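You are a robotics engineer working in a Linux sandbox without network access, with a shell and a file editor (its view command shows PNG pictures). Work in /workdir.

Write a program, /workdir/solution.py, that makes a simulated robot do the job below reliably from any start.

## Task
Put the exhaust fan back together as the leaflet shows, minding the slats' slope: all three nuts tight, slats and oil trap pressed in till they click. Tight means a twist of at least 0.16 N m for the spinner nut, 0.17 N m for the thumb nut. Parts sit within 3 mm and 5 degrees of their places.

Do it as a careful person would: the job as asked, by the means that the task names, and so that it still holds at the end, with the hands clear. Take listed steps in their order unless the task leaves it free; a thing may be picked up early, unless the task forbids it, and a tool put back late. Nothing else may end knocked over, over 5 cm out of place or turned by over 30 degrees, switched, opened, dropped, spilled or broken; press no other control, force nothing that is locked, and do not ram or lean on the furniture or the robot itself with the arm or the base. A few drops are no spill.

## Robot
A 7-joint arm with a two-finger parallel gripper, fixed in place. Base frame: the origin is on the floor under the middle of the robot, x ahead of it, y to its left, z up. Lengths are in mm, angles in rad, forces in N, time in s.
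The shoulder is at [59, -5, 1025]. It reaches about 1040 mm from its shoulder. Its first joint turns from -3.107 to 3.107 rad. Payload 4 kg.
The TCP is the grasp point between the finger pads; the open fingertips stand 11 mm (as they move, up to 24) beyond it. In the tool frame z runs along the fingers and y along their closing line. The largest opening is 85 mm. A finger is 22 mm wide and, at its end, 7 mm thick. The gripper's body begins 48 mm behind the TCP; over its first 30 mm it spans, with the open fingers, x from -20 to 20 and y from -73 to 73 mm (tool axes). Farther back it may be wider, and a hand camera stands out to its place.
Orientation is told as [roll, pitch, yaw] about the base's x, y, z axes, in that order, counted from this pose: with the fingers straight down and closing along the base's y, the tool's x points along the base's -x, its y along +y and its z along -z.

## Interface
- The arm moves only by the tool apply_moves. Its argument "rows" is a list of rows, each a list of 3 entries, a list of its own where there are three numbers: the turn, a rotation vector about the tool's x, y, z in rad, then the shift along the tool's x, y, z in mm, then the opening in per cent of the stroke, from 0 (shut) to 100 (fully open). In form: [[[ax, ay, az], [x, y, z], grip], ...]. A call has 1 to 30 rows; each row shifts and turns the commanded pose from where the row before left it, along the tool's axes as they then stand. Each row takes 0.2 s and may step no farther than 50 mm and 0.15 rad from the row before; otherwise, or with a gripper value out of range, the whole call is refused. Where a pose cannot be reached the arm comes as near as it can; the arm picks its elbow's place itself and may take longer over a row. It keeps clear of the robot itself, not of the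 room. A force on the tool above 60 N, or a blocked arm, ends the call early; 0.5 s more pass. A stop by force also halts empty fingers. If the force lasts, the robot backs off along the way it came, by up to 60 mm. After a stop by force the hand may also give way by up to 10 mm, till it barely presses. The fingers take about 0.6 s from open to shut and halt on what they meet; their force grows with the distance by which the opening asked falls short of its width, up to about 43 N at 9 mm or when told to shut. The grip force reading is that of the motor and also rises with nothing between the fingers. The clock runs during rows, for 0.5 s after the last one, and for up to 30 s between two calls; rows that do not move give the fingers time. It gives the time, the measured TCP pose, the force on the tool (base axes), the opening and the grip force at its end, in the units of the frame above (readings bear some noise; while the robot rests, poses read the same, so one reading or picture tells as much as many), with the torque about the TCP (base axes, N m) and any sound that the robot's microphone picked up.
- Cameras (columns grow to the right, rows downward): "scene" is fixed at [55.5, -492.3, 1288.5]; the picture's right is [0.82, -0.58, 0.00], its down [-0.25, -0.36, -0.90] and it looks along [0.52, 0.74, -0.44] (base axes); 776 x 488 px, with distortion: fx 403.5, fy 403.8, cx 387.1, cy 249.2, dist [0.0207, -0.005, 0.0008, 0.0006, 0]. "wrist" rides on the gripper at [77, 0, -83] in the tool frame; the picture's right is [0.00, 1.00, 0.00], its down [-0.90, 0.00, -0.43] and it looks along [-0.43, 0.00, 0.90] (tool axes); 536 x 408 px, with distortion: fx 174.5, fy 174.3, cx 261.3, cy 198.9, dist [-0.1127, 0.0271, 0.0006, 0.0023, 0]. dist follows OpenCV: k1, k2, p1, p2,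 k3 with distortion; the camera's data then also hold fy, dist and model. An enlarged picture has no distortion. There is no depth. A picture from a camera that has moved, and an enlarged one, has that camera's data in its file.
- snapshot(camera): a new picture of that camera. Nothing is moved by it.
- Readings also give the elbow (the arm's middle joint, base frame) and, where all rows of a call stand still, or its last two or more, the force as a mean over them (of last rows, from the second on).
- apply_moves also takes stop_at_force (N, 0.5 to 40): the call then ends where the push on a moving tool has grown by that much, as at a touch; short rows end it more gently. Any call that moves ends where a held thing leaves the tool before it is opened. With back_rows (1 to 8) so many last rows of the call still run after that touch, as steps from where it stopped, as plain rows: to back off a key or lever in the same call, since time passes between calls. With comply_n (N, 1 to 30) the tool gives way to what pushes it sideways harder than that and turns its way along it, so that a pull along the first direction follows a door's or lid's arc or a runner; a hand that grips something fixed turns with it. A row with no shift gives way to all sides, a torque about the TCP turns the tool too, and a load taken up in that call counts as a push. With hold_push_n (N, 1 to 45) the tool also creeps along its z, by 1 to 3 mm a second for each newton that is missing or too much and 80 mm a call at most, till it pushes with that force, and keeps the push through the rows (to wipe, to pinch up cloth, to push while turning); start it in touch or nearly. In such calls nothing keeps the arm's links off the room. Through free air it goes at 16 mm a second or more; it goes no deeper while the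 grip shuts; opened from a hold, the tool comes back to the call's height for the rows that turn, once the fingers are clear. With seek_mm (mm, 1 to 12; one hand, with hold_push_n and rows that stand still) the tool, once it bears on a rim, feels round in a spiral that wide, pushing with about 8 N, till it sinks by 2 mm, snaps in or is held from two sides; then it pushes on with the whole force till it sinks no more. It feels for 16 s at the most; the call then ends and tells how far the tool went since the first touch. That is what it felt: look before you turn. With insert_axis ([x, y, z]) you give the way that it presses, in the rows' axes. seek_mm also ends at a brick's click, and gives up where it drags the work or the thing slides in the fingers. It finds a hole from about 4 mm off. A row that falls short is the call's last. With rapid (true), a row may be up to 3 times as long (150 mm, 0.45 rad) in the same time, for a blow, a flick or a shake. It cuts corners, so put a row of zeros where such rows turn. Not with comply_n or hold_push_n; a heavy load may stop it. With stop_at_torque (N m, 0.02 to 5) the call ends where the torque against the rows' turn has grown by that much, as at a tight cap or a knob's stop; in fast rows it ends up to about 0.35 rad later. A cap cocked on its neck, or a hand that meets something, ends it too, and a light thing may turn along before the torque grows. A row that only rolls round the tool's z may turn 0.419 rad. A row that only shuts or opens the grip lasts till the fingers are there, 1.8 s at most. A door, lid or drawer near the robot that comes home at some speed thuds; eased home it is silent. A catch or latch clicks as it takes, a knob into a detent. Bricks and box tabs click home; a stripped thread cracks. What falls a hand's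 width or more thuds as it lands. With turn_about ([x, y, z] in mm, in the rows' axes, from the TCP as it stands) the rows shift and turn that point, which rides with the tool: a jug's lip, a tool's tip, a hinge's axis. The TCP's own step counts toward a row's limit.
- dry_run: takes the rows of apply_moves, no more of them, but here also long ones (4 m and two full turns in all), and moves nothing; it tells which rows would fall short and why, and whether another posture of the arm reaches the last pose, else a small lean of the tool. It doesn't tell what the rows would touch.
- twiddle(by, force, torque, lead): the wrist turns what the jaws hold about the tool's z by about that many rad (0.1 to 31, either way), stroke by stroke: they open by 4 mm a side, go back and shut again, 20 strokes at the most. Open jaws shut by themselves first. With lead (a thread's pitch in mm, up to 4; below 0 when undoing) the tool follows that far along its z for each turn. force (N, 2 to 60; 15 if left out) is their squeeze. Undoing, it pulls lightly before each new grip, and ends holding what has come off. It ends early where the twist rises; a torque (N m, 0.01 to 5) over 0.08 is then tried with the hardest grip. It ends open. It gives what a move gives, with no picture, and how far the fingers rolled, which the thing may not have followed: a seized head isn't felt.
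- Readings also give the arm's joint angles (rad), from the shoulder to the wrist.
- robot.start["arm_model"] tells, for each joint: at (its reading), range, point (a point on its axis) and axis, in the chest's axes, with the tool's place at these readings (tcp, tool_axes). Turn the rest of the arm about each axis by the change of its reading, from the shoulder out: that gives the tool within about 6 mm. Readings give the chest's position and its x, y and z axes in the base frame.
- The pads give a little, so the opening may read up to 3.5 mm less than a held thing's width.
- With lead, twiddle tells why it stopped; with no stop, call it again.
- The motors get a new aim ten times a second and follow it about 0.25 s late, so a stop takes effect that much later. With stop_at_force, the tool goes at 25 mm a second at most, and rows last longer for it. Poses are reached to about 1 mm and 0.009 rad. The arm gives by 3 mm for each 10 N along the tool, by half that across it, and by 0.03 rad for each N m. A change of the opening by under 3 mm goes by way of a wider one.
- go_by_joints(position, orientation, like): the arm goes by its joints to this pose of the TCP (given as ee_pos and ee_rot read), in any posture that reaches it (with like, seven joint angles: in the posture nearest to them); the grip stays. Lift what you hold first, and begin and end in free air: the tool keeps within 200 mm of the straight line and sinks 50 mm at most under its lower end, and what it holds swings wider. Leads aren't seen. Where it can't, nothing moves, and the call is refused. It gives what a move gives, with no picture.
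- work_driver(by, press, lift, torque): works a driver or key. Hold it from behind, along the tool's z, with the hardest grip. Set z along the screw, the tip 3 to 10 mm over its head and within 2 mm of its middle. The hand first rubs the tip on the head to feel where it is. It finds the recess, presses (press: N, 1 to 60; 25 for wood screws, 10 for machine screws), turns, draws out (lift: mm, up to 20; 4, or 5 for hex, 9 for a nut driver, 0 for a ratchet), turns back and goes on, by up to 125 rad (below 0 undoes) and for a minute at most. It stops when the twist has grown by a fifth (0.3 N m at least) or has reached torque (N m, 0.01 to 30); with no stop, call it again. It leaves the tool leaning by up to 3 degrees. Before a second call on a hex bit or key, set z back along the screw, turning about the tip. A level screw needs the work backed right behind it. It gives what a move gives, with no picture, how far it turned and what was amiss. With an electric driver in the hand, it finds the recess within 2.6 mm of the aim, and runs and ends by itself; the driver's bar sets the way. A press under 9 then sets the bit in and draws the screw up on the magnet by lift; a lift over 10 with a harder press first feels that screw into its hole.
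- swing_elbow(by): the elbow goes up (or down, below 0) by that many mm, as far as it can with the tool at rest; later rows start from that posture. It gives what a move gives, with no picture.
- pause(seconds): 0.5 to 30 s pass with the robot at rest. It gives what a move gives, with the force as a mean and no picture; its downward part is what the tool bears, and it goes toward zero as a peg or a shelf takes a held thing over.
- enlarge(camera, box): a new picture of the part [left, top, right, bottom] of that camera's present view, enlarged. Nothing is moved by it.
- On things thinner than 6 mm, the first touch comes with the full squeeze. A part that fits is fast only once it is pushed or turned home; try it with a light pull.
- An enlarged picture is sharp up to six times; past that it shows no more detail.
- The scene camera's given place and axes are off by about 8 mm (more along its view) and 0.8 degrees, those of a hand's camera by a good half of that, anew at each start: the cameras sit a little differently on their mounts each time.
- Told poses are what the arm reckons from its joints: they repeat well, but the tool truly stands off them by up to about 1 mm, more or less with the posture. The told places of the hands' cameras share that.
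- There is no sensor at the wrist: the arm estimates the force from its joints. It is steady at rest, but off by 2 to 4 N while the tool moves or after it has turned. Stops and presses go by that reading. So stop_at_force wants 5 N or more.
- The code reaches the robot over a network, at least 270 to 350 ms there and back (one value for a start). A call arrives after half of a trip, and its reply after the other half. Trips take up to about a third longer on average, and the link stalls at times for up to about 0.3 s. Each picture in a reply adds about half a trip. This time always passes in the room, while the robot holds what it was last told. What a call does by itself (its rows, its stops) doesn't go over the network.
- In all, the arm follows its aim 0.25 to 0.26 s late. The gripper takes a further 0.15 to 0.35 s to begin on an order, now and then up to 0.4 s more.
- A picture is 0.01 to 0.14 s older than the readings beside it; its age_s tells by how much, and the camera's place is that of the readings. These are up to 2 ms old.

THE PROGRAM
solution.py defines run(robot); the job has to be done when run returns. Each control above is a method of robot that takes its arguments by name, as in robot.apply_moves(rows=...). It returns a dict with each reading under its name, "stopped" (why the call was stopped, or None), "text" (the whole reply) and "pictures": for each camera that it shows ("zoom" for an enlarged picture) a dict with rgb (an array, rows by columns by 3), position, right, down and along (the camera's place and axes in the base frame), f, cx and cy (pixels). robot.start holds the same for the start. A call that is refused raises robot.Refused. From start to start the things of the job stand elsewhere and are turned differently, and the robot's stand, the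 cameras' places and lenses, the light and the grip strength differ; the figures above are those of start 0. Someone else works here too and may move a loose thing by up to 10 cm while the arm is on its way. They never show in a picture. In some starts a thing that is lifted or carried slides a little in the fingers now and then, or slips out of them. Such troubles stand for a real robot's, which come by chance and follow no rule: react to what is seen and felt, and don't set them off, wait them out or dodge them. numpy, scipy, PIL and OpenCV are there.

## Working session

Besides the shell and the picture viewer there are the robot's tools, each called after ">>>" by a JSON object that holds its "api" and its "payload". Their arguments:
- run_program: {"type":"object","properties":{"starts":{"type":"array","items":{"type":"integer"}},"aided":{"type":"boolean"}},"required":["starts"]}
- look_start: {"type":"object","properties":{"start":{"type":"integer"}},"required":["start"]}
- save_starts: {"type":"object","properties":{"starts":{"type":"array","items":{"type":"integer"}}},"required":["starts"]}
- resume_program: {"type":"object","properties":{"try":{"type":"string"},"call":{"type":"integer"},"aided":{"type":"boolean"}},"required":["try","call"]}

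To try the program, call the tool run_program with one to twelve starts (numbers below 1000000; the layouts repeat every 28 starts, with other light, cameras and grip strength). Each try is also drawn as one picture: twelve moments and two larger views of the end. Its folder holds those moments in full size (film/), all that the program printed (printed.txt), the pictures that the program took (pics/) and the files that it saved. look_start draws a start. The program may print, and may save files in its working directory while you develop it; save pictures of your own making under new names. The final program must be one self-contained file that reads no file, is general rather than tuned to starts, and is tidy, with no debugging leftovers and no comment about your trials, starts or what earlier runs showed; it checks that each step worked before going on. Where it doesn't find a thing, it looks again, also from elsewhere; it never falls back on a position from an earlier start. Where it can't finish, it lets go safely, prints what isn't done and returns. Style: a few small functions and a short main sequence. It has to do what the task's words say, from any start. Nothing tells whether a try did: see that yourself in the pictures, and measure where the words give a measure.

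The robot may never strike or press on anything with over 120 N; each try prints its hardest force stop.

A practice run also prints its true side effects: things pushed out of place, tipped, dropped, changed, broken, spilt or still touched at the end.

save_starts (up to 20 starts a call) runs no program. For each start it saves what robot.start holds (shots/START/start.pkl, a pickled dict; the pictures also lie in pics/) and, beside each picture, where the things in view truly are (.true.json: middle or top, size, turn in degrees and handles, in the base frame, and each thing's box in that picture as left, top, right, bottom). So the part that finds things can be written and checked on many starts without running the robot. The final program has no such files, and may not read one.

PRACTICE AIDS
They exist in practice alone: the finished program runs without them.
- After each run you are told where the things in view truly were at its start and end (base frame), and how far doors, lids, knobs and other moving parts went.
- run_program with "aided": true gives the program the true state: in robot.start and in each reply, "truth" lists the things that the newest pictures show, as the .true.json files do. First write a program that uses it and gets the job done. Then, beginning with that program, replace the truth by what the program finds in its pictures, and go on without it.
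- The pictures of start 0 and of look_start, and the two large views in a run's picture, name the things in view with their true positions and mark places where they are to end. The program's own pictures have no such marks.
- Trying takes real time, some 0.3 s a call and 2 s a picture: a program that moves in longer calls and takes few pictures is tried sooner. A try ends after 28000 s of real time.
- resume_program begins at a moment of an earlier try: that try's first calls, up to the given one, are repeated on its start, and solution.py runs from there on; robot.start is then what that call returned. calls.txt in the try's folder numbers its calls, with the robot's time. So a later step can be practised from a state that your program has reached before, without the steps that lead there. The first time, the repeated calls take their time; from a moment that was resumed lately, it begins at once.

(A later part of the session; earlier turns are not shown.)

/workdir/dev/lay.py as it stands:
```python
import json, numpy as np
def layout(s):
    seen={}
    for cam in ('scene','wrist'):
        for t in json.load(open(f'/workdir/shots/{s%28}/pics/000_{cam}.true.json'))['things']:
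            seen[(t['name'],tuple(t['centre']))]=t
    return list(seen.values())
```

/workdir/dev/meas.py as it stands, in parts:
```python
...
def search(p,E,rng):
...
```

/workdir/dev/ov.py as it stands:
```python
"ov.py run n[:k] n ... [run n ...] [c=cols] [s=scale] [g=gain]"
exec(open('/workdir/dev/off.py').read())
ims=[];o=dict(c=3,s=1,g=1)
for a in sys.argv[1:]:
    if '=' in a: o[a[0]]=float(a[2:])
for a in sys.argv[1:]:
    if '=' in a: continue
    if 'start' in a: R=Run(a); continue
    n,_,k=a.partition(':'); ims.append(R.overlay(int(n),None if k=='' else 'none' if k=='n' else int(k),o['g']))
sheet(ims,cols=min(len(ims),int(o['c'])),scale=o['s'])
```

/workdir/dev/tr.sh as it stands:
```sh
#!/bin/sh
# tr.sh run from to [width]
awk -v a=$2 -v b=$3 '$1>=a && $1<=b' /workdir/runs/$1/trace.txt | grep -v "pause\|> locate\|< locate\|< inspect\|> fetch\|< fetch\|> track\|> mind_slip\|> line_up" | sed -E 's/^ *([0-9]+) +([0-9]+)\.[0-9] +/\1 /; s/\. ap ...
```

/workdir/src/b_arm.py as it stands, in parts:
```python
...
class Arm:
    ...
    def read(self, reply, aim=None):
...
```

```bash
cd /workdir && sh dev/tr.sh 025_start24 496 531 170 | grep -v '~ slat .v5[0-9]*. 0' ; sh dev/tr.sh 025_start5 555 575 170
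```

```text
496 ~ slat [v494 v496] 0.79 [-0.31 -0.05 0.94] [ 0.09 0.59 -0.04] 4
496 < height_over 0.94 
496 truth [([568.0 132.0 795.0] -92.0 0) ([582.0 132.0 851.0] -92.0 0) ([614.0 131.0 851.0] -91.0 0) ([482.0 -213.0 757.0] 91.0 58) ([550.0 133.0 851.0] -92.0 0) ([646.0 
496 > install slat
496 > inspect slat <494.25 -209.04 742.48 y-90.0 l0.0>
497 . 11 [360.3 -193.1 929.1] F [0.89 -0.55 -0.92] Tz -0.07 op 24.8 
499 . 8 [522.2 -177.7 970.4] F [3.35 -0.07 0.79] Tz 0.18 op 24.8 
500 < identify [[0.72 <472.61 -212.17 741.98 y-89.0 l29.0>]] 
500 truth [([582.0 132.0 851.0] -92.0 0) ([614.0 131.0 851.0] -91.0 0) ([482.0 -213.0 757.0] 91.0 58) ([550.0 133.0 851.0] -92.0 0) ([646.0 130.0 851.0] -92.0 0)]
500 < route 0 [Grip(w12 lean0.30) <0.00 -64.00 92.40 y0.0 l0.0>] spare 12.0 cpu0
500 > pick slat <472.61 -212.17 745.86 y-89.0 l29.0> Grip(w12 lean0.30)
501 . 11 [495.7 -214.5 831.7] F [3.75 0.71 -1.15] Tz 0.01 op 24.8 
502 ~ slat [v498 v500 v502] 0.68 [ 0.11 -0. -4.2 ] [-0. 0. -0.]
503 . 10 {_force: 20} [490.0 -213.3 800.7] F [-0.61 -0.91 0.54] Tz -0.05 op 24.8 
504 . 8 {_force: 15} [487.5 -213.2 788.5] F [0.46 -0.3 -0.17] Tz 0.1 op 24.8 
505 . 3 [487.6 -213.1 788.7] F [0.36 0.71 0.17] Tz 0.09 op 12.1 
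507 . 6 [487.9 -212.8 819.1] F [0.42 0.29 -0.35] Tz -0.01 op 12.1 
507 > insert slat <0.00 -64.00 92.40 y0.0 l0.0>
508 . 21 [506.0 132.8 903.5] F [-1.65 0.78 -1.57] Tz -0.02 op 12.1 
510 ~ frame [v510] 0.85 [ 0.09 -0.19 -0.02] [0. 0. 0.05]
511 . 5 [508.9 133.9 892.5] F [-1.52 0.84 -0.39] Tz 0.02 op 12.1 
512 . 3 [508.5 132.5 892.1] F [-2.48 0.47 -0.99] Tz -0.03 op 12.1 
513 . 3 [508.4 134.1 892.0] F [-2.52 0.54 -1.18] Tz -0.02 op 12.1 
513 < line_up <508.37 133.17 881.07 y-1.5 l17.1> 
513 truth [([568.0 132.0 795.0] -92.0 0) ([582.0 132.0 851.0] -92.0 0) ([614.0 131.0 851.0] -91.0 0) ([516.0 133.0 873.0] 89.0 87) ([550.0 133.0 851.0] -92.0 0) ([646.0 1
514 . 11 {_force: 10} [508.6 132.4 881.5] F [0.35 -0.98 3.93] Tz 0.12 op 12.1 
515 . 5 {_force: 15} [508.7 132.5 881.5] F [-1.54 -0.14 6.22] Tz 0.0 op 12.1 
515 > release 
516 . 3 [508.2 132.5 881.6] F [0.81 0.5 -1.12] Tz -0.04 op 24.8 
517 . 7 [496.4 132.4 919.5] F [-0.11 1.05 -0.52] Tz -0.11 op 24.8 
518 . 3 [496.3 132.4 919.4] F [-0.26 0.86 -0.71] Tz -0.11 op 0.0 
519 . 6 [517.5 132.9 916.5] F [1.62 1.01 -0.45] Tz 0.01 op 0.0 
520 . 15 {_force: 35} [518.6 133.1 889.0] F [0.32 -1.26 0.51] Tz 0.0 op 0.0 
521 . 5 {_force: 35} [518.1 133.8 885.5] F [0.19 1.17 -0.34] Tz 0.03 op 0.0 
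522 . 5 {_force: 35} [518.6 133.9 885.3] F [-1.83 -1.23 7.47] Tz -0.03 op 0.0 
523 . 7 [519.0 133.4 921.9] F [0.37 -0.99 -1.47] Tz -0.12 op 0.0 
523 > height_over slat <0.00 -64.00 92.40 y0.0 l0.0>
523 > find_fan slat
524 . 6 [528.6 38.8 966.9] F [0.0 -0.38 0.63] Tz -0.09 op 0.0 
526 . 7 [492.6 183.1 967.0] F [-0.71 0.29 0.82] Tz -0.14 op 0.0 
527 ~ frame [v525 v527] 0.61 [-0.15 0.15 -0.01] [-0. -0. 0.04] 2
528 . 5 [421.0 197.9 972.3] F [-1.03 -0.66 -0.97] Tz -0.1 op 0.0 
530 . 9 [473.6 20.8 972.3] F [-0.43 -0.18 0.03] Tz -0.18 op 0.0 
531 ~ slat [v529 v531] 0.65 [ 0.11 -1.3 0.74] [ 0.02 0.53 -0.2 ] 4
531 < height_over 0.74 
531 truth [([568.0 132.0 795.0] -92.0 0) ([582.0 132.0 851.0] -92.0 0) ([614.0 131.0 851.0] -91.0 0) ([519.0 132.0 851.0] 88.0 86) ([550.0 133.0 851.0] -92.0 0) ([646.0 1
531 > install oil trap
531 > inspect oil trap <621.75 -243.68 742.48 y0.0 l0.0>
555 ~ slat [v553 v555] 0.84 [0.03 0.04 0.75] [ 0.11 -0.69 0.13] 4
555 < height_over 0.75 
555 truth [([694.0 156.0 795.0] 96.0 0) ([460.0 -21.0 756.0] 100.0 88) ([744.0 161.0 851.0] 96.0 0) ([648.0 151.0 851.0] 96.0 0) ([712.0 158.0 851.0] 96.0 0) ([680.0 155.
555 > install slat
555 > inspect slat <476.01 -18.29 755.48 y103.8 l88.3>
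556 . 7 [504.6 -8.0 984.9] F [0.68 -3.68 -0.72] Tz -0.28 op 25.0 
558 . 7 [373.1 -34.6 948.9] F [0.64 -3.8 -0.82] Tz -0.11 op 25.0 
559 < identify [[0.76 <475.91 -18.50 755.61 y103.8 l88.4>]] 
559 truth [([460.0 -21.0 756.0] 100.0 88) ([744.0 161.0 851.0] 96.0 0) ([648.0 151.0 851.0] 96.0 0) ([712.0 158.0 851.0] 96.0 0) ([680.0 155.0 851.0] 96.0 0)]
559 < route 0 None None cpu0
559 < route 1 None None cpu0
559 < route 2 [Grip(w12 lean1.55) <654.33 -39.39 757.34 y-179.9 l90.0>] spare 12.0 cpu1
559 > pick slat <475.91 -18.50 755.73 y103.8 l88.4> Grip(w12 lean1.55)
560 . 10 [451.1 -18.6 817.8] F [1.79 -3.53 -0.32] Tz -0.13 op 24.2 
561 ~ slat [v561] 0.71 [ 0.53 0.3 -0.55] [-0. 0. 0.11]
561 ~ slat [v557 v559 v561] 0.72 [ 0.03 0.12 -0.51] [ 0. -0. 0.]
562 . 9 {_force: 20} [451.4 -21.2 790.0] F [-0.72 1.01 1.6] Tz -0.02 op 24.2 
563 . 8 {_force: 15} [453.5 -21.0 784.6] F [-1.29 0.9 14.08] Tz -0.02 op 24.2 ["stop 7: FORCE
563 !! pick the fingers dont get down round the slat
563 > free_hand 
563 > release 
564 . 3 [453.4 -21.2 784.1] F [-0.66 -1.95 1.32] Tz 0.01 op 32.0 
565 . 6 [452.8 -18.6 823.4] F [-2.0 -2.07 -0.22] Tz 0.06 op 32.0 
565 > inspect slat <475.91 -18.50 755.73 y103.8 l88.4>
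566 . 10 [504.1 -7.9 984.8] F [-2.18 -1.6 -0.14] Tz -0.07 op 32.0 
568 . 7 [374.2 -35.6 950.1] F [-1.1 -2.02 -0.7] Tz 0.07 op 32.0 
569 < identify [[0.76 <476.68 -18.26 755.71 y104.0 l88.5>]] 
569 truth [([461.0 -21.0 756.0] 100.0 88) ([744.0 161.0 851.0] 96.0 0) ([648.0 151.0 851.0] 96.0 0) ([712.0 158.0 851.0] 96.0 0) ([680.0 155.0 851.0] 96.0 0)]
569 < route 0 None None cpu0
569 < route 1 None None cpu0
569 < route 2 [Grip(w12 lean1.55) <654.33 -39.39 757.34 y-179.9 l90.0>] spare 12.0 cpu1
569 > pick slat <476.68 -18.26 755.77 y104.0 l88.5> Grip(w12 lean1.55)
570 . 10 [451.7 -18.8 817.6] F [0.49 -1.16 -1.01] Tz 0.12 op 24.2 
571 ~ slat [v571] 0.70 [ 0.67 0.2 -0.61] [-0. 0. 0.11]
571 ~ slat [v567 v569 v571] 0.72 [ 0.09 0.08 -0.43] [ 0. -0. 0.03]
572 . 9 {_force: 20} [451.9 -20.9 789.8] F [-0.87 -0.96 1.43] Tz 0.18 op 24.2 
573 . 8 {_force: 15} [452.2 -20.6 784.2] F [-0.1 -0.3 1.3] Tz -0.07 op 24.2 ["stop 6: FORCE
573 !! pick the fingers dont get down round the slat
573 > free_hand 
573 > release 
574 . 3 [452.2 -20.6 784.2] F [-0.89 0.42 0.28] Tz -0.02 op 32.0 
575 . 7 [451.8 -18.6 823.6] F [-0.09 0.74 0.73] Tz -0.44 op 32.0 
575 > inspect slat <476.68 -18.26 755.77 y104.0 l88.5>
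```

```bash
cd /workdir && sed -n 70,100p dev/off.py; python3 dev/ov.py 025_start5 557 559 561 025_start24 498 500 502 c=3
```

```text
    def view(s,n,screens=(),k=1):
        p=s.L[n][2]['pictures']['zoom']
        if k!=1: p=dict(p,rgb=cv2.resize(p['rgb'],None,fx=k,fy=k,interpolation=cv2.INTER_AREA),f=p['f']*k,cx=(p['cx']+.5)*k-.5,cy=(p['cy']+.5)*k-.5)
        return View(s.eye,p,rpose(s.reply(n)),s.reply(n)['opening'],screens)
    def truth(s,n,name=''): return [t for t in s.L[n][2].get('truth',[]) if name in t['name']]
    def state(s,n): return s.states[max(k for k in s.states if k<=n)]
    def overlay(s,n,which=None,gain=1.0):
        v=s.view(n); c=[f for f in s.F if any(k==n for k,_ in f[5])]
        if not c or which=='none': return draw(v,[],f'{s.name} {n}',gain)
        f=max(c,key=lambda f:f[4][0]) if which is None else c[which]; v.tool=dict(f[5])[n]
        return draw(v,[(SH[f[2]],f[4][1])],f'{s.name} {n} {f[1][-1]} {f[4][0]:.2f}',gain)
```

View /workdir/view/a.png

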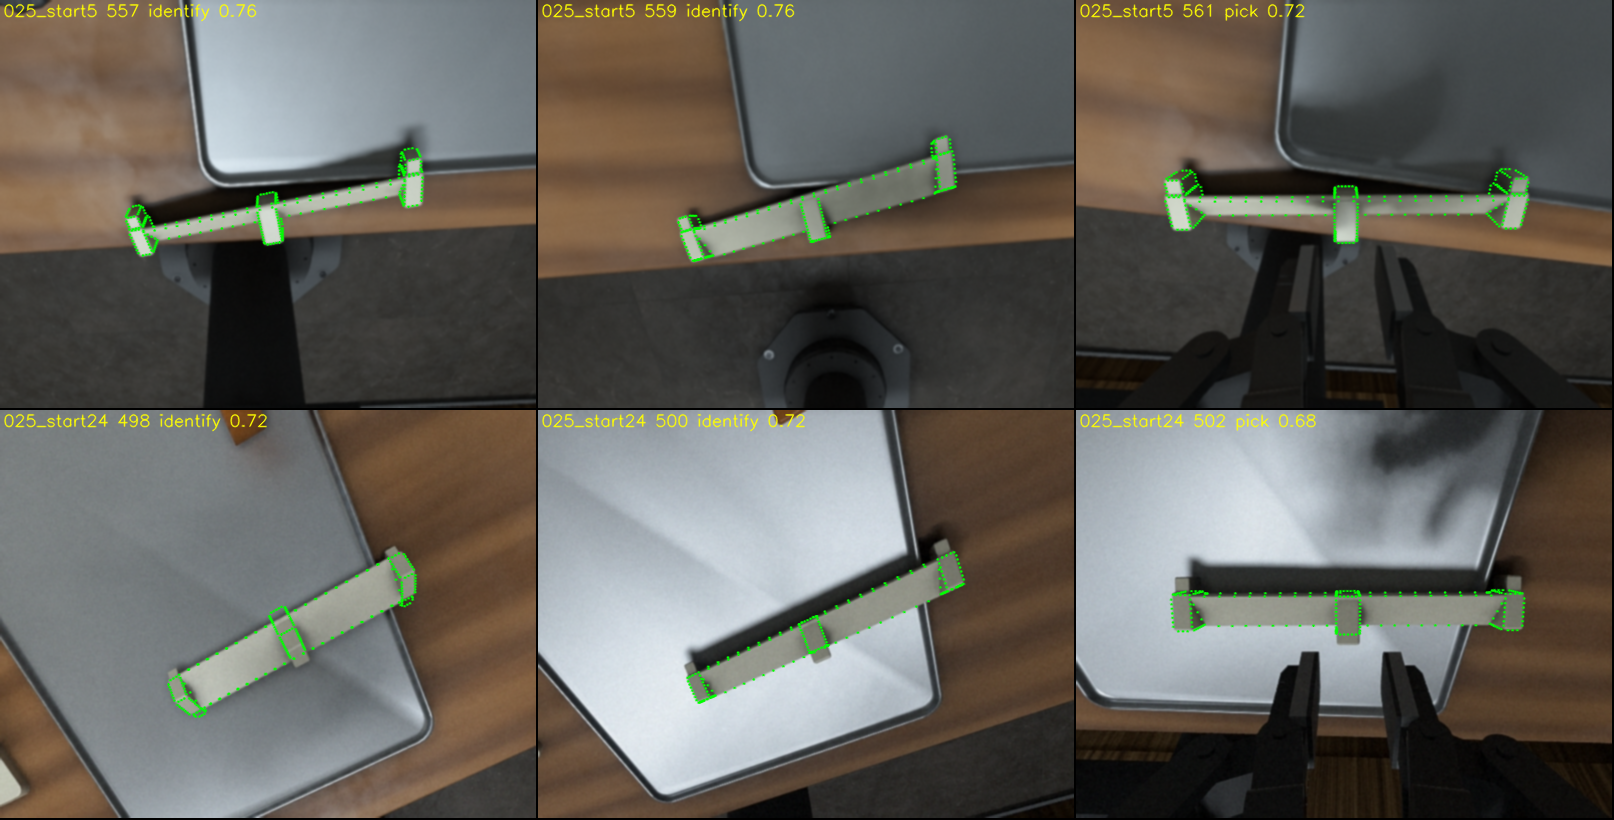

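```bash
cd /workdir && cat > dev/scores.py <<'E'
import re,sys,numpy as np,collections,glob
P=collections.defaultdict(list);H=collections.defaultdict(list);M=collections.defaultdict(list);F=collections.defaultdict(list);T=collections.defaultdict(list);I=collections.defaultdict(list)
for d in sorted(sum([glob.glob(f'/workdir/runs/{a}*') for a in sys.argv[1:]],[])):
    L=open(d+'/trace.txt').read().split('\n'); run=d.split('/')[-1].replace('_start','s')[1:]
    for i,l in enumerate(L):
        w=l.split()
        if '> pick' in l:
            name=l.split('pick')[1].split('<')[0].strip()
            for k in L[i+1:i+5]:
                m=re.search(r'~ .* \[v\d+\] (\S+)',k)
                if m: P[name].append((float(m[1]),run,k.split()[0])); break
            for k in L[i+5:i+11]:
                m=re.search(r'~ .* \[v\d+\] (\S+)',k)
                if m: I[name].append((float(m[1]),run,k.split()[0])); break
        if '> mind_slip' in l:
            name=l.split('mind_slip')[1].strip(); s=[float(m[1]) for k in L[i+1:i+16] for m in [re.search(r'~ '+name+r' \[v\d+\] (\S+)',k)] if m]
            if s: M[name].append((max(s),run,w[0]))
        if '< height_over' in l:
            m=re.search(r'~ (.*) \[v.*?\] (\S+)',L[i-1]); H[m[1]].append((float(m[2]),run,w[0]))
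        m=re.search(r'^ *\d+ +\S+ +~ (housing|frame) \[v\d+ v\d+\] (\S+) .* (\d+)$',l)
        if m and '< height_over' not in L[i+1]: F[m[1]].append((float(m[2]),run,w[0]))
        if '> track' in l:
            m=re.search(r'~ (.*) \[v.*?\] (\S+)',L[i+1])
            if m: T[l.split('track')[1].strip()].append((float(m[2]),run,w[0]))
for n,D in (('pick',P),('inhand',I),('slip',M),('height',H),('find_fan',F),('track',T)):
    print(n)
    for k,v in D.items(): v.sort(); print('  ',k,len(v),'med',v[len(v)//2][0],' '.join(f'{a}({b}:{c})' for a,b,c in v[:6]))
E
python3 dev/scores.py 019 025
```

```text
pick
   spacer 24 med 0.78 0.69(25s18:49) 0.7(25s25:48) 0.71(25s27:50) 0.72(19s20:42) 0.72(25s21:48) 0.73(19s14:41)
   rotor 25 med 0.95 0.23(19s7:68) 0.92(25s25:75) 0.93(19s19:69) 0.93(19s21:69) 0.93(25s11:76) 0.94(19s20:70)
   washer 25 med 0.83 0.69(25s7:111) 0.71(19s7:107) 0.75(19s16:99) 0.75(25s25:102) 0.76(25s16:118) 0.77(25s26:106)
   spinner nut 30 med 0.82 0.04(25s27:132) 0.08(25s5:134) 0.46(19s16:177) 0.48(19s7:135) 0.53(25s7:142) 0.61(19s17:141)
   frame 25 med 0.89 0.2(19s17:215) 0.21(25s21:210) 0.5(25s25:202) 0.86(19s20:197) 0.86(25s16:222) 0.87(19s22:203)
   thumb nut 49 med 0.7 0.04(19s5:236) 0.51(19s5:250) 0.53(19s20:387) 0.55(25s25:239) 0.55(25s5:369) 0.57(19s21:233)
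   slat 93 med 0.77 0.52(25s24:502) 0.66(25s24:447) 0.67(25s11:486) 0.67(25s7:575) 0.68(25s24:419) 0.69(25s11:395)
   oil trap 17 med 0.78 0.67(25s21:543) 0.69(25s11:544) 0.7(25s10:559) 0.75(25s24:537) 0.75(25s26:569) 0.77(25s21:558)
inhand
   spacer 24 med 0.73 0.64(19s5:44) 0.67(25s16:53) 0.68(25s21:52) 0.68(25s5:52) 0.69(19s21:44) 0.69(25s24:53)
   rotor 24 med 0.9 0.82(19s19:73) 0.83(19s20:74) 0.85(25s27:81) 0.87(19s14:73) 0.88(19s21:73) 0.88(25s24:82)
   washer 24 med 0.66 0.01(19s7:112) 0.45(25s7:116) 0.55(25s21:110) 0.56(19s16:104) 0.58(25s16:123) 0.59(19s16:152)
   spinner nut 24 med 0.68 0.12(19s16:181) 0.13(19s7:139) 0.28(25s7:146) 0.53(19s17:145) 0.53(25s24:141) 0.54(25s11:137)
   frame 23 med 0.87 0.5(25s25:206) 0.84(19s20:201) 0.85(25s23:207) 0.86(19s22:207) 0.86(19s5:197) 0.86(25s21:222)
   thumb nut 42 med 0.63 0.0(19s5:327) 0.04(25s25:243) 0.36(19s20:391) 0.39(19s5:254) 0.42(25s5:373) 0.43(25s25:277)
   slat 90 med 0.71 0.58(25s24:423) 0.59(25s24:451) 0.59(25s24:506) 0.61(25s7:579) 0.62(25s11:399) 0.62(25s11:436)
   oil trap 17 med 0.7 0.44(19s20:706) 0.52(25s21:547) 0.57(25s10:563) 0.57(25s23:534) 0.61(25s11:548) 0.64(25s21:562)
slip
   spacer 24 med 0.86 0.72(25s21:54) 0.76(25s23:54) 0.78(19s17:60) 0.78(19s21:46) 0.81(19s5:46) 0.81(25s26:56)
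   rotor 24 med 0.9 0.83(19s21:75) 0.84(25s21:83) 0.85(19s20:76) 0.86(25s11:82) 0.87(19s19:75) 0.87(19s5:73)
   washer 23 med 0.76 0.65(19s21:103) 0.69(25s21:112) 0.72(19s16:154) 0.73(19s5:103) 0.74(19s20:105) 0.75(19s19:103)
   spinner nut 28 med 0.65 0.3(19s6:132) 0.36(19s16:183) 0.36(19s7:141) 0.51(25s24:143) 0.52(25s11:139) 0.52(25s5:148)
   frame 21 med 0.85 0.57(25s25:208) 0.8(19s5:214) 0.81(19s17:229) 0.82(19s20:203) 0.82(25s27:227) 0.83(25s23:209)
   thumb nut 41 med 0.74 0.35(25s10:317) 0.46(19s5:256) 0.52(19s20:393) 0.55(25s16:390) 0.55(25s5:375) 0.58(19s5:329)
   slat 89 med 0.73 0.61(25s11:411) 0.63(25s11:401) 0.63(25s24:508) 0.67(25s11:465) 0.67(25s23:395) 0.68(19s19:644)
   oil trap 15 med 0.7 0.59(19s19:673) 0.64(25s21:564) 0.66(25s11:550) 0.67(25s26:576) 0.69(19s20:708) 0.69(25s18:609)
height
   spacer 24 med 0.74 0.59(19s5:61) 0.7(25s25:69) 0.71(19s21:63) 0.72(19s7:62) 0.72(25s11:70) 0.72(25s21:71)
   rotor 24 med 0.76 0.7(19s6:90) 0.71(25s11:97) 0.72(25s5:99) 0.73(19s21:90) 0.73(25s25:96) 0.74(19s17:105)
   washer 23 med 0.81 0.64(19s21:120) 0.72(25s27:126) 0.79(19s20:122) 0.79(25s21:127) 0.8(19s17:135) 0.8(25s11:127)
   spinner nut 21 med 0.89 0.86(19s21:197) 0.87(25s11:197) 0.87(25s16:216) 0.87(25s21:204) 0.87(25s24:200) 0.88(19s5:187)
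   frame 21 med 0.86 0.6(25s25:233) 0.82(19s21:227) 0.82(25s21:241) 0.84(19s5:230) 0.84(25s16:245) 0.84(25s5:260)
   thumb nut 40 med 0.69 0.61(19s5:317) 0.63(25s16:378) 0.63(25s7:374) 0.64(19s17:408) 0.64(25s21:317) 0.66(19s20:366)
   slat 88 med 0.8 0.65(25s24:531) 0.74(19s20:609) 0.76(19s19:547) 0.76(19s20:580) 0.76(19s20:638) 0.76(25s11:480)
   oil trap 15 med 0.73 0.64(19s19:693) 0.68(25s16:675) 0.71(19s6:592) 0.72(25s11:570) 0.72(25s23:558) 0.72(25s24:564)
find_fan
   housing 97 med 0.97 0.59(25s25:229) 0.96(19s20:118) 0.96(19s20:60) 0.96(25s11:66) 0.96(25s25:65) 0.97(19s12:60)
   frame 164 med 0.79 0.59(25s21:533) 0.6(19s20:692) 0.61(19s17:544) 0.61(19s19:656) 0.61(25s16:638) 0.61(25s24:527)
track
   spacer 24 med 0.96 0.93(25s11:55) 0.95(19s16:48) 0.95(19s17:61) 0.95(19s20:49) 0.95(19s5:47) 0.95(19s6:47)
   rotor 24 med 0.94 0.88(25s16:84) 0.89(19s21:76) 0.89(25s11:83) 0.89(25s21:84) 0.89(25s5:84) 0.9(25s26:86)
   washer 23 med 0.97 0.96(19s16:155) 0.96(19s17:119) 0.96(19s20:106) 0.96(19s22:105) 0.96(25s16:126) 0.96(25s18:115)
   spinner nut 28 med 0.97 0.96(25s11:140) 0.96(25s23:139) 0.96(25s24:144) 0.97(19s14:177) 0.97(19s14:196) 0.97(19s14:229)
   frame 21 med 0.87 0.61(25s25:209) 0.82(25s5:245) 0.83(19s17:230) 0.84(19s5:215) 0.86(25s24:213) 0.87(19s10:201)
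   thumb nut 41 med 0.82 0.46(25s25:246) 0.57(25s10:239) 0.57(25s23:237) 0.61(19s10:231) 0.66(19s19:381) 0.75(19s21:240)
   slat 89 med 0.83 0.63(19s19:645) 0.68(25s18:583) 0.69(25s16:626) 0.73(19s19:531) 0.73(25s7:582) 0.74(25s11:493)
   oil trap 15 med 0.76 0.61(25s11:551) 0.65(25s18:610) 0.66(25s16:655) 0.69(25s23:537) 0.73(19s17:561) 0.75(19s6:571)
```

```bash
cd /workdir && python3 dev/ov.py 025_start25 239 243 246 019_start5 327 025_start7 146 025_start10 318 c=3 g=1.8; sh dev/tr.sh 025_start25 243 246; sh dev/tr.sh 025_start7 136 149; sh dev/tr.sh 025_start10 310 326
```

```text
243 ~ thumb nut [v243] 0.04 [-0.08 -0.43 -0. ] [-0. 0. -0.]
244 . 6 [543.1 144.3 800.1] F [-1.21 -1.35 -1.21] Tz 0.05 op 24.8 
244 > insert thumb nut <-91.00 94.00 100.30 y0.0 l0.0>
245 . 18 [808.1 186.4 894.6] F [-0.22 -1.01 -0.63] Tz -0.19 op 24.8 
246 ~ thumb nut [v246] 0.68 [0.36 0.93 0. ] [ 0. -0.01 -0. ]
246 ~ thumb nut [v246] 0.21 [-0. -0.02 -2.13] [0. 0. 0.]
246 ~ thumb nut [v246] 0.69 [-0. -0.01 3.1 ] [-0. -0. -0.]
246 ~ thumb nut [v246] 0.69 [-0. -0.02 0.12] [-0. -0. -0.]
246 ~ thumb nut [v246] 0.70 [-0. -0.02 -2.85] [-0. -0. -0.]
246 ~ thumb nut [v246] 0.24 [-0. -0.22 -2.65] [ 0. 0. -0.]
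246 ~ thumb nut [v246] 0.69 [-0. -0.02 0.12] [-0. -0. -0.]
246 ~ thumb nut [v246] 0.69 [-0. -0.02 0.12] [-0. -0. -0.]
246 ~ thumb nut [v246] 0.33 [-2.47 -0.46 0.58] [-0. 0. -0.]
246 ~ thumb nut [v246] 0.72 [-0.62 0.11 3.92] [-0. -0. -0.]
246 ~ thumb nut [v246] 0.72 [-0.88 0.14 1.3 ] [-0. -0. -0.]
246 ~ thumb nut [v246] 0.71 [-1.03 0.13 -1.45] [-0. 0. -0.]
246 ~ thumb nut [v246] 0.27 [-0.08 -0.26 -2.8 ] [ 0. -0. -0.]
246 ~ thumb nut [v246] 0.72 [-0.88 0.14 1.3 ] [-0. -0. -0.]
246 ~ thumb nut [v246] 0.72 [-0.88 0.14 1.3 ] [-0. -0. -0.]
136 ~ washer [v134 v136] 0.82 [-0.1 -0.77 -1.12] [0.1 0.02 0. ] 6
136 < height_over -1.12 
136 truth [([630.0 207.0 795.0] -88.0 0) ([645.0 208.0 812.0] -110.0 0)]
136 > install spinner nut
136 > inspect spinner nut <747.61 -148.63 742.90 y0.0 l0.0>
137 . 14 [657.2 -235.0 929.1] F [-0.2 -1.9 -4.53] Tz 0.06 op 38.4 
139 . 9 [699.8 -41.0 927.7] F [0.71 -1.21 -4.29] Tz -0.19 op 38.4 
140 < identify [[0.70 <747.82 -147.56 741.73 y-0.8 l0.0>]] 
140 truth [([745.0 -147.0 754.0] 90.0 0)]
140 < route 0 [Grip(w31 lean0.00) <0.00 0.00 73.70 y0.0 l0.0>] spare 12.0 cpu1
140 > pick spinner nut <747.82 -147.56 741.73 y-0.8 l0.0> Grip(w31 lean0.00)
141 . 12 [748.7 -147.3 808.8] F [0.28 -1.72 -5.56] Tz 0.05 op 43.2 
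142 ~ spinner nut [v142] 0.53 [-0.86 0.45 0.44] [-0. -0. -0.01]
142 ~ spinner nut [v138 v140 v142] 0.60 [-0.06 0.25 0.39] [-0. 0. 0.]
143 . 9 {_force: 20} [747.3 -147.2 780.7] F [-1.37 -0.48 0.31] Tz -0.05 op 43.2 
144 . 8 {_force: 15} [748.0 -147.4 769.0] F [0.75 -0.16 -0.55] Tz 0.06 op 43.2 
145 . 3 [748.0 -147.4 769.0] F [-0.09 -0.63 0.44] Tz 0.07 op 30.9 
146 ~ spinner nut [v146] 0.28 [-0.38 -0.03 -0. ] [ 0. 0.02 -0. ]
147 . 6 [747.9 -147.3 799.5] F [1.01 1.54 -1.58] Tz -0.11 op 30.9 
147 > insert spinner nut <0.00 0.00 73.70 y0.0 l0.0>
148 . 23 [646.5 207.2 866.6] F [1.52 1.55 -0.66] Tz 0.03 op 30.9 
149 ~ spinner nut [v149] 0.02 [0.06 0.1 0. ] [-0. -0. 0.]
149 ~ spinner nut [v149] 0.48 [-0. 0.1 -0.67] [ 0. 0. -0.]
149 ~ spinner nut [v149] 0.50 [-0. -0.13 -3.57] [-0. 0.01 -0. ]
149 ~ spinner nut [v149] 0.01 [-0. -0.05 -0.12] [-0. -0. 0.]
149 ~ spinner nut [v149] 0.30 [-0. -0.03 1.02] [-0. -0. 0.]
149 ~ spinner nut [v149] 0.28 [-0. 0.05 -1.87] [-0. 0. -0.]
149 ~ spinner nut [v149] 0.01 [-0. -0.05 -0.12] [-0. -0. 0.]
149 ~ spinner nut [v149] 0.01 [-0. -0.05 -0.12] [-0. -0. 0.]
149 ~ spinner nut [v149] 0.59 [-1.27 0.05 1.39] [ 0. 0. -0.]
149 ~ spinner nut [v149] 0.60 [-1.72 0.09 -1.03] [ 0. 0. -0.]
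149 ~ spinner nut [v149] 0.10 [ 1.66 0.18 -3.8 ] [ 0. -0. -0.]
149 ~ spinner nut [v149] 0.32 [-0.98 0.1 2.77] [-0. 0. 0.]
149 ~ spinner nut [v149] 0.33 [-1.48 0.09 0.64] [-0. -0. 0.]
149 ~ spinner nut [v149] 0.10 [ 1.66 0.18 -3.8 ] [ 0. -0. -0.]
149 ~ spinner nut [v149] 0.10 [ 1.66 0.18 -3.8 ] [ 0. -0. -0.]
310 . 13 [362.8 517.7 807.2] F [1.58 0.73 -1.07] Tz -0.12 op 36.4 
311 ~ thumb nut [v311] 0.67 [0.48 0.06 0.01] [-0. -0. 0.]
311 ~ thumb nut [v307 v309 v311] 0.76 [ 0.13 0.06 -0. ] [-0. -0. -0.]
312 . 9 {_force: 20} [362.8 516.9 780.1] F [0.16 0.65 0.61] Tz 0.03 op 36.4 
313 . 8 {_force: 15} [362.6 516.7 768.1] F [0.88 -0.94 -0.5] Tz 0.01 op 36.4 
314 . 3 [362.4 517.3 768.8] F [1.01 -0.04 1.3] Tz 0.12 op 25.6 
315 ~ thumb nut [v315] 0.71 [ 0.94 -1.75 0.01] [-0. -0.01 0. ]
316 . 6 [362.6 517.3 797.9] F [1.88 -0.65 -5.98] Tz -0.12 op 26.4 
316 > insert thumb nut <91.00 94.00 100.30 y0.0 l0.0>
317 . 26 [663.8 116.2 899.5] F [-1.55 0.57 -0.61] Tz 0.06 op 24.0 
318 ~ thumb nut [v318] 0.14 [0.3 0.15 0. ] [-0. -0. 0.]
318 ~ thumb nut [v318] 0.33 [ 0. -0.13 -0.64] [-0. -0. -0.]
318 ~ thumb nut [v318] 0.24 [-0. -0.17 -1.69] [-0. 0. -0.]
318 ~ thumb nut [v318] 0.34 [-0. 0.11 2.79] [ 0. -0. 0.]
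318 ~ thumb nut [v318] 0.34 [-0. 0.14 -0.14] [0. 0. 0.]
318 ~ thumb nut [v318] 0.34 [-0. 0.13 -3.12] [0. 0. 0.]
318 ~ thumb nut [v318] 0.34 [-0. 0.11 2.79] [ 0. -0. 0.]
318 ~ thumb nut [v318] 0.34 [-0. 0.11 2.79] [ 0. -0. 0.]
318 ~ thumb nut [v318] 0.35 [ 1.29 -0.28 -2.18] [-0. -0. -0.]
318 ~ thumb nut [v318] 0.22 [ 0.53 -0.17 -2.28] [-0. -0. -0.]
318 ~ thumb nut [v318] 0.34 [-0.26 0.15 3.17] [ 0. -0. 0.]
318 ~ thumb nut [v318] 0.35 [-0.38 0.35 0.48] [ 0. 0. -0.]
318 ~ thumb nut [v318] 0.33 [-0.75 0.11 -2.07] [ 0. -0. 0.]
318 ~ thumb nut [v318] 0.34 [-0.26 0.15 3.17] [ 0. -0. 0.]
318 ~ thumb nut [v318] 0.34 [-0.26 0.15 3.17] [ 0. -0. 0.]
319 ~ frame [v319] 0.86 [ 0.26 -0.26 0.01] [ 0. -0. -0.23]
320 . 6 [663.8 115.5 886.4] F [-1.35 -0.32 -0.19] Tz 0.01 op 24.0 
320 < line_up <663.83 115.39 871.98 y6.3 l0.0> 
320 truth [([571.0 223.0 795.0] -99.0 0) ([665.0 117.0 875.0] 28.0 16) ([693.0 296.0 848.0] 129.0 0)]
321 . 11 {_force: 10} [664.1 114.8 881.0] F [-0.19 -0.96 7.64] Tz 0.0 op 24.0 
322 . 5 {push_n: 8 eek_mm: 3} [662.3 113.3 879.2] F [1.01 -0.14 7.8] Tz -0.1 op 23.6 [the tool went since the first touch: [-1.7 -1.7 -1.8]]
322 > start_thread 
323 . 18 [665.4 113.3 879.3] F [0.4 3.6 8.4] Tz -0.01 op 23.6 
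324 . 30 [661.5 115.7 879.1] F [1.4 2.9 6.9] Tz -0.07 op 23.6 
325 . 4 [662.1 116.3 879.6] F [0.0 3.5 7.6] Tz 0.02 op 23.6 
325 > release 0
326 . 3 [662.1 116.4 879.7] F [0.86 0.24 -0.15] Tz -0.01 op 35.5 
```

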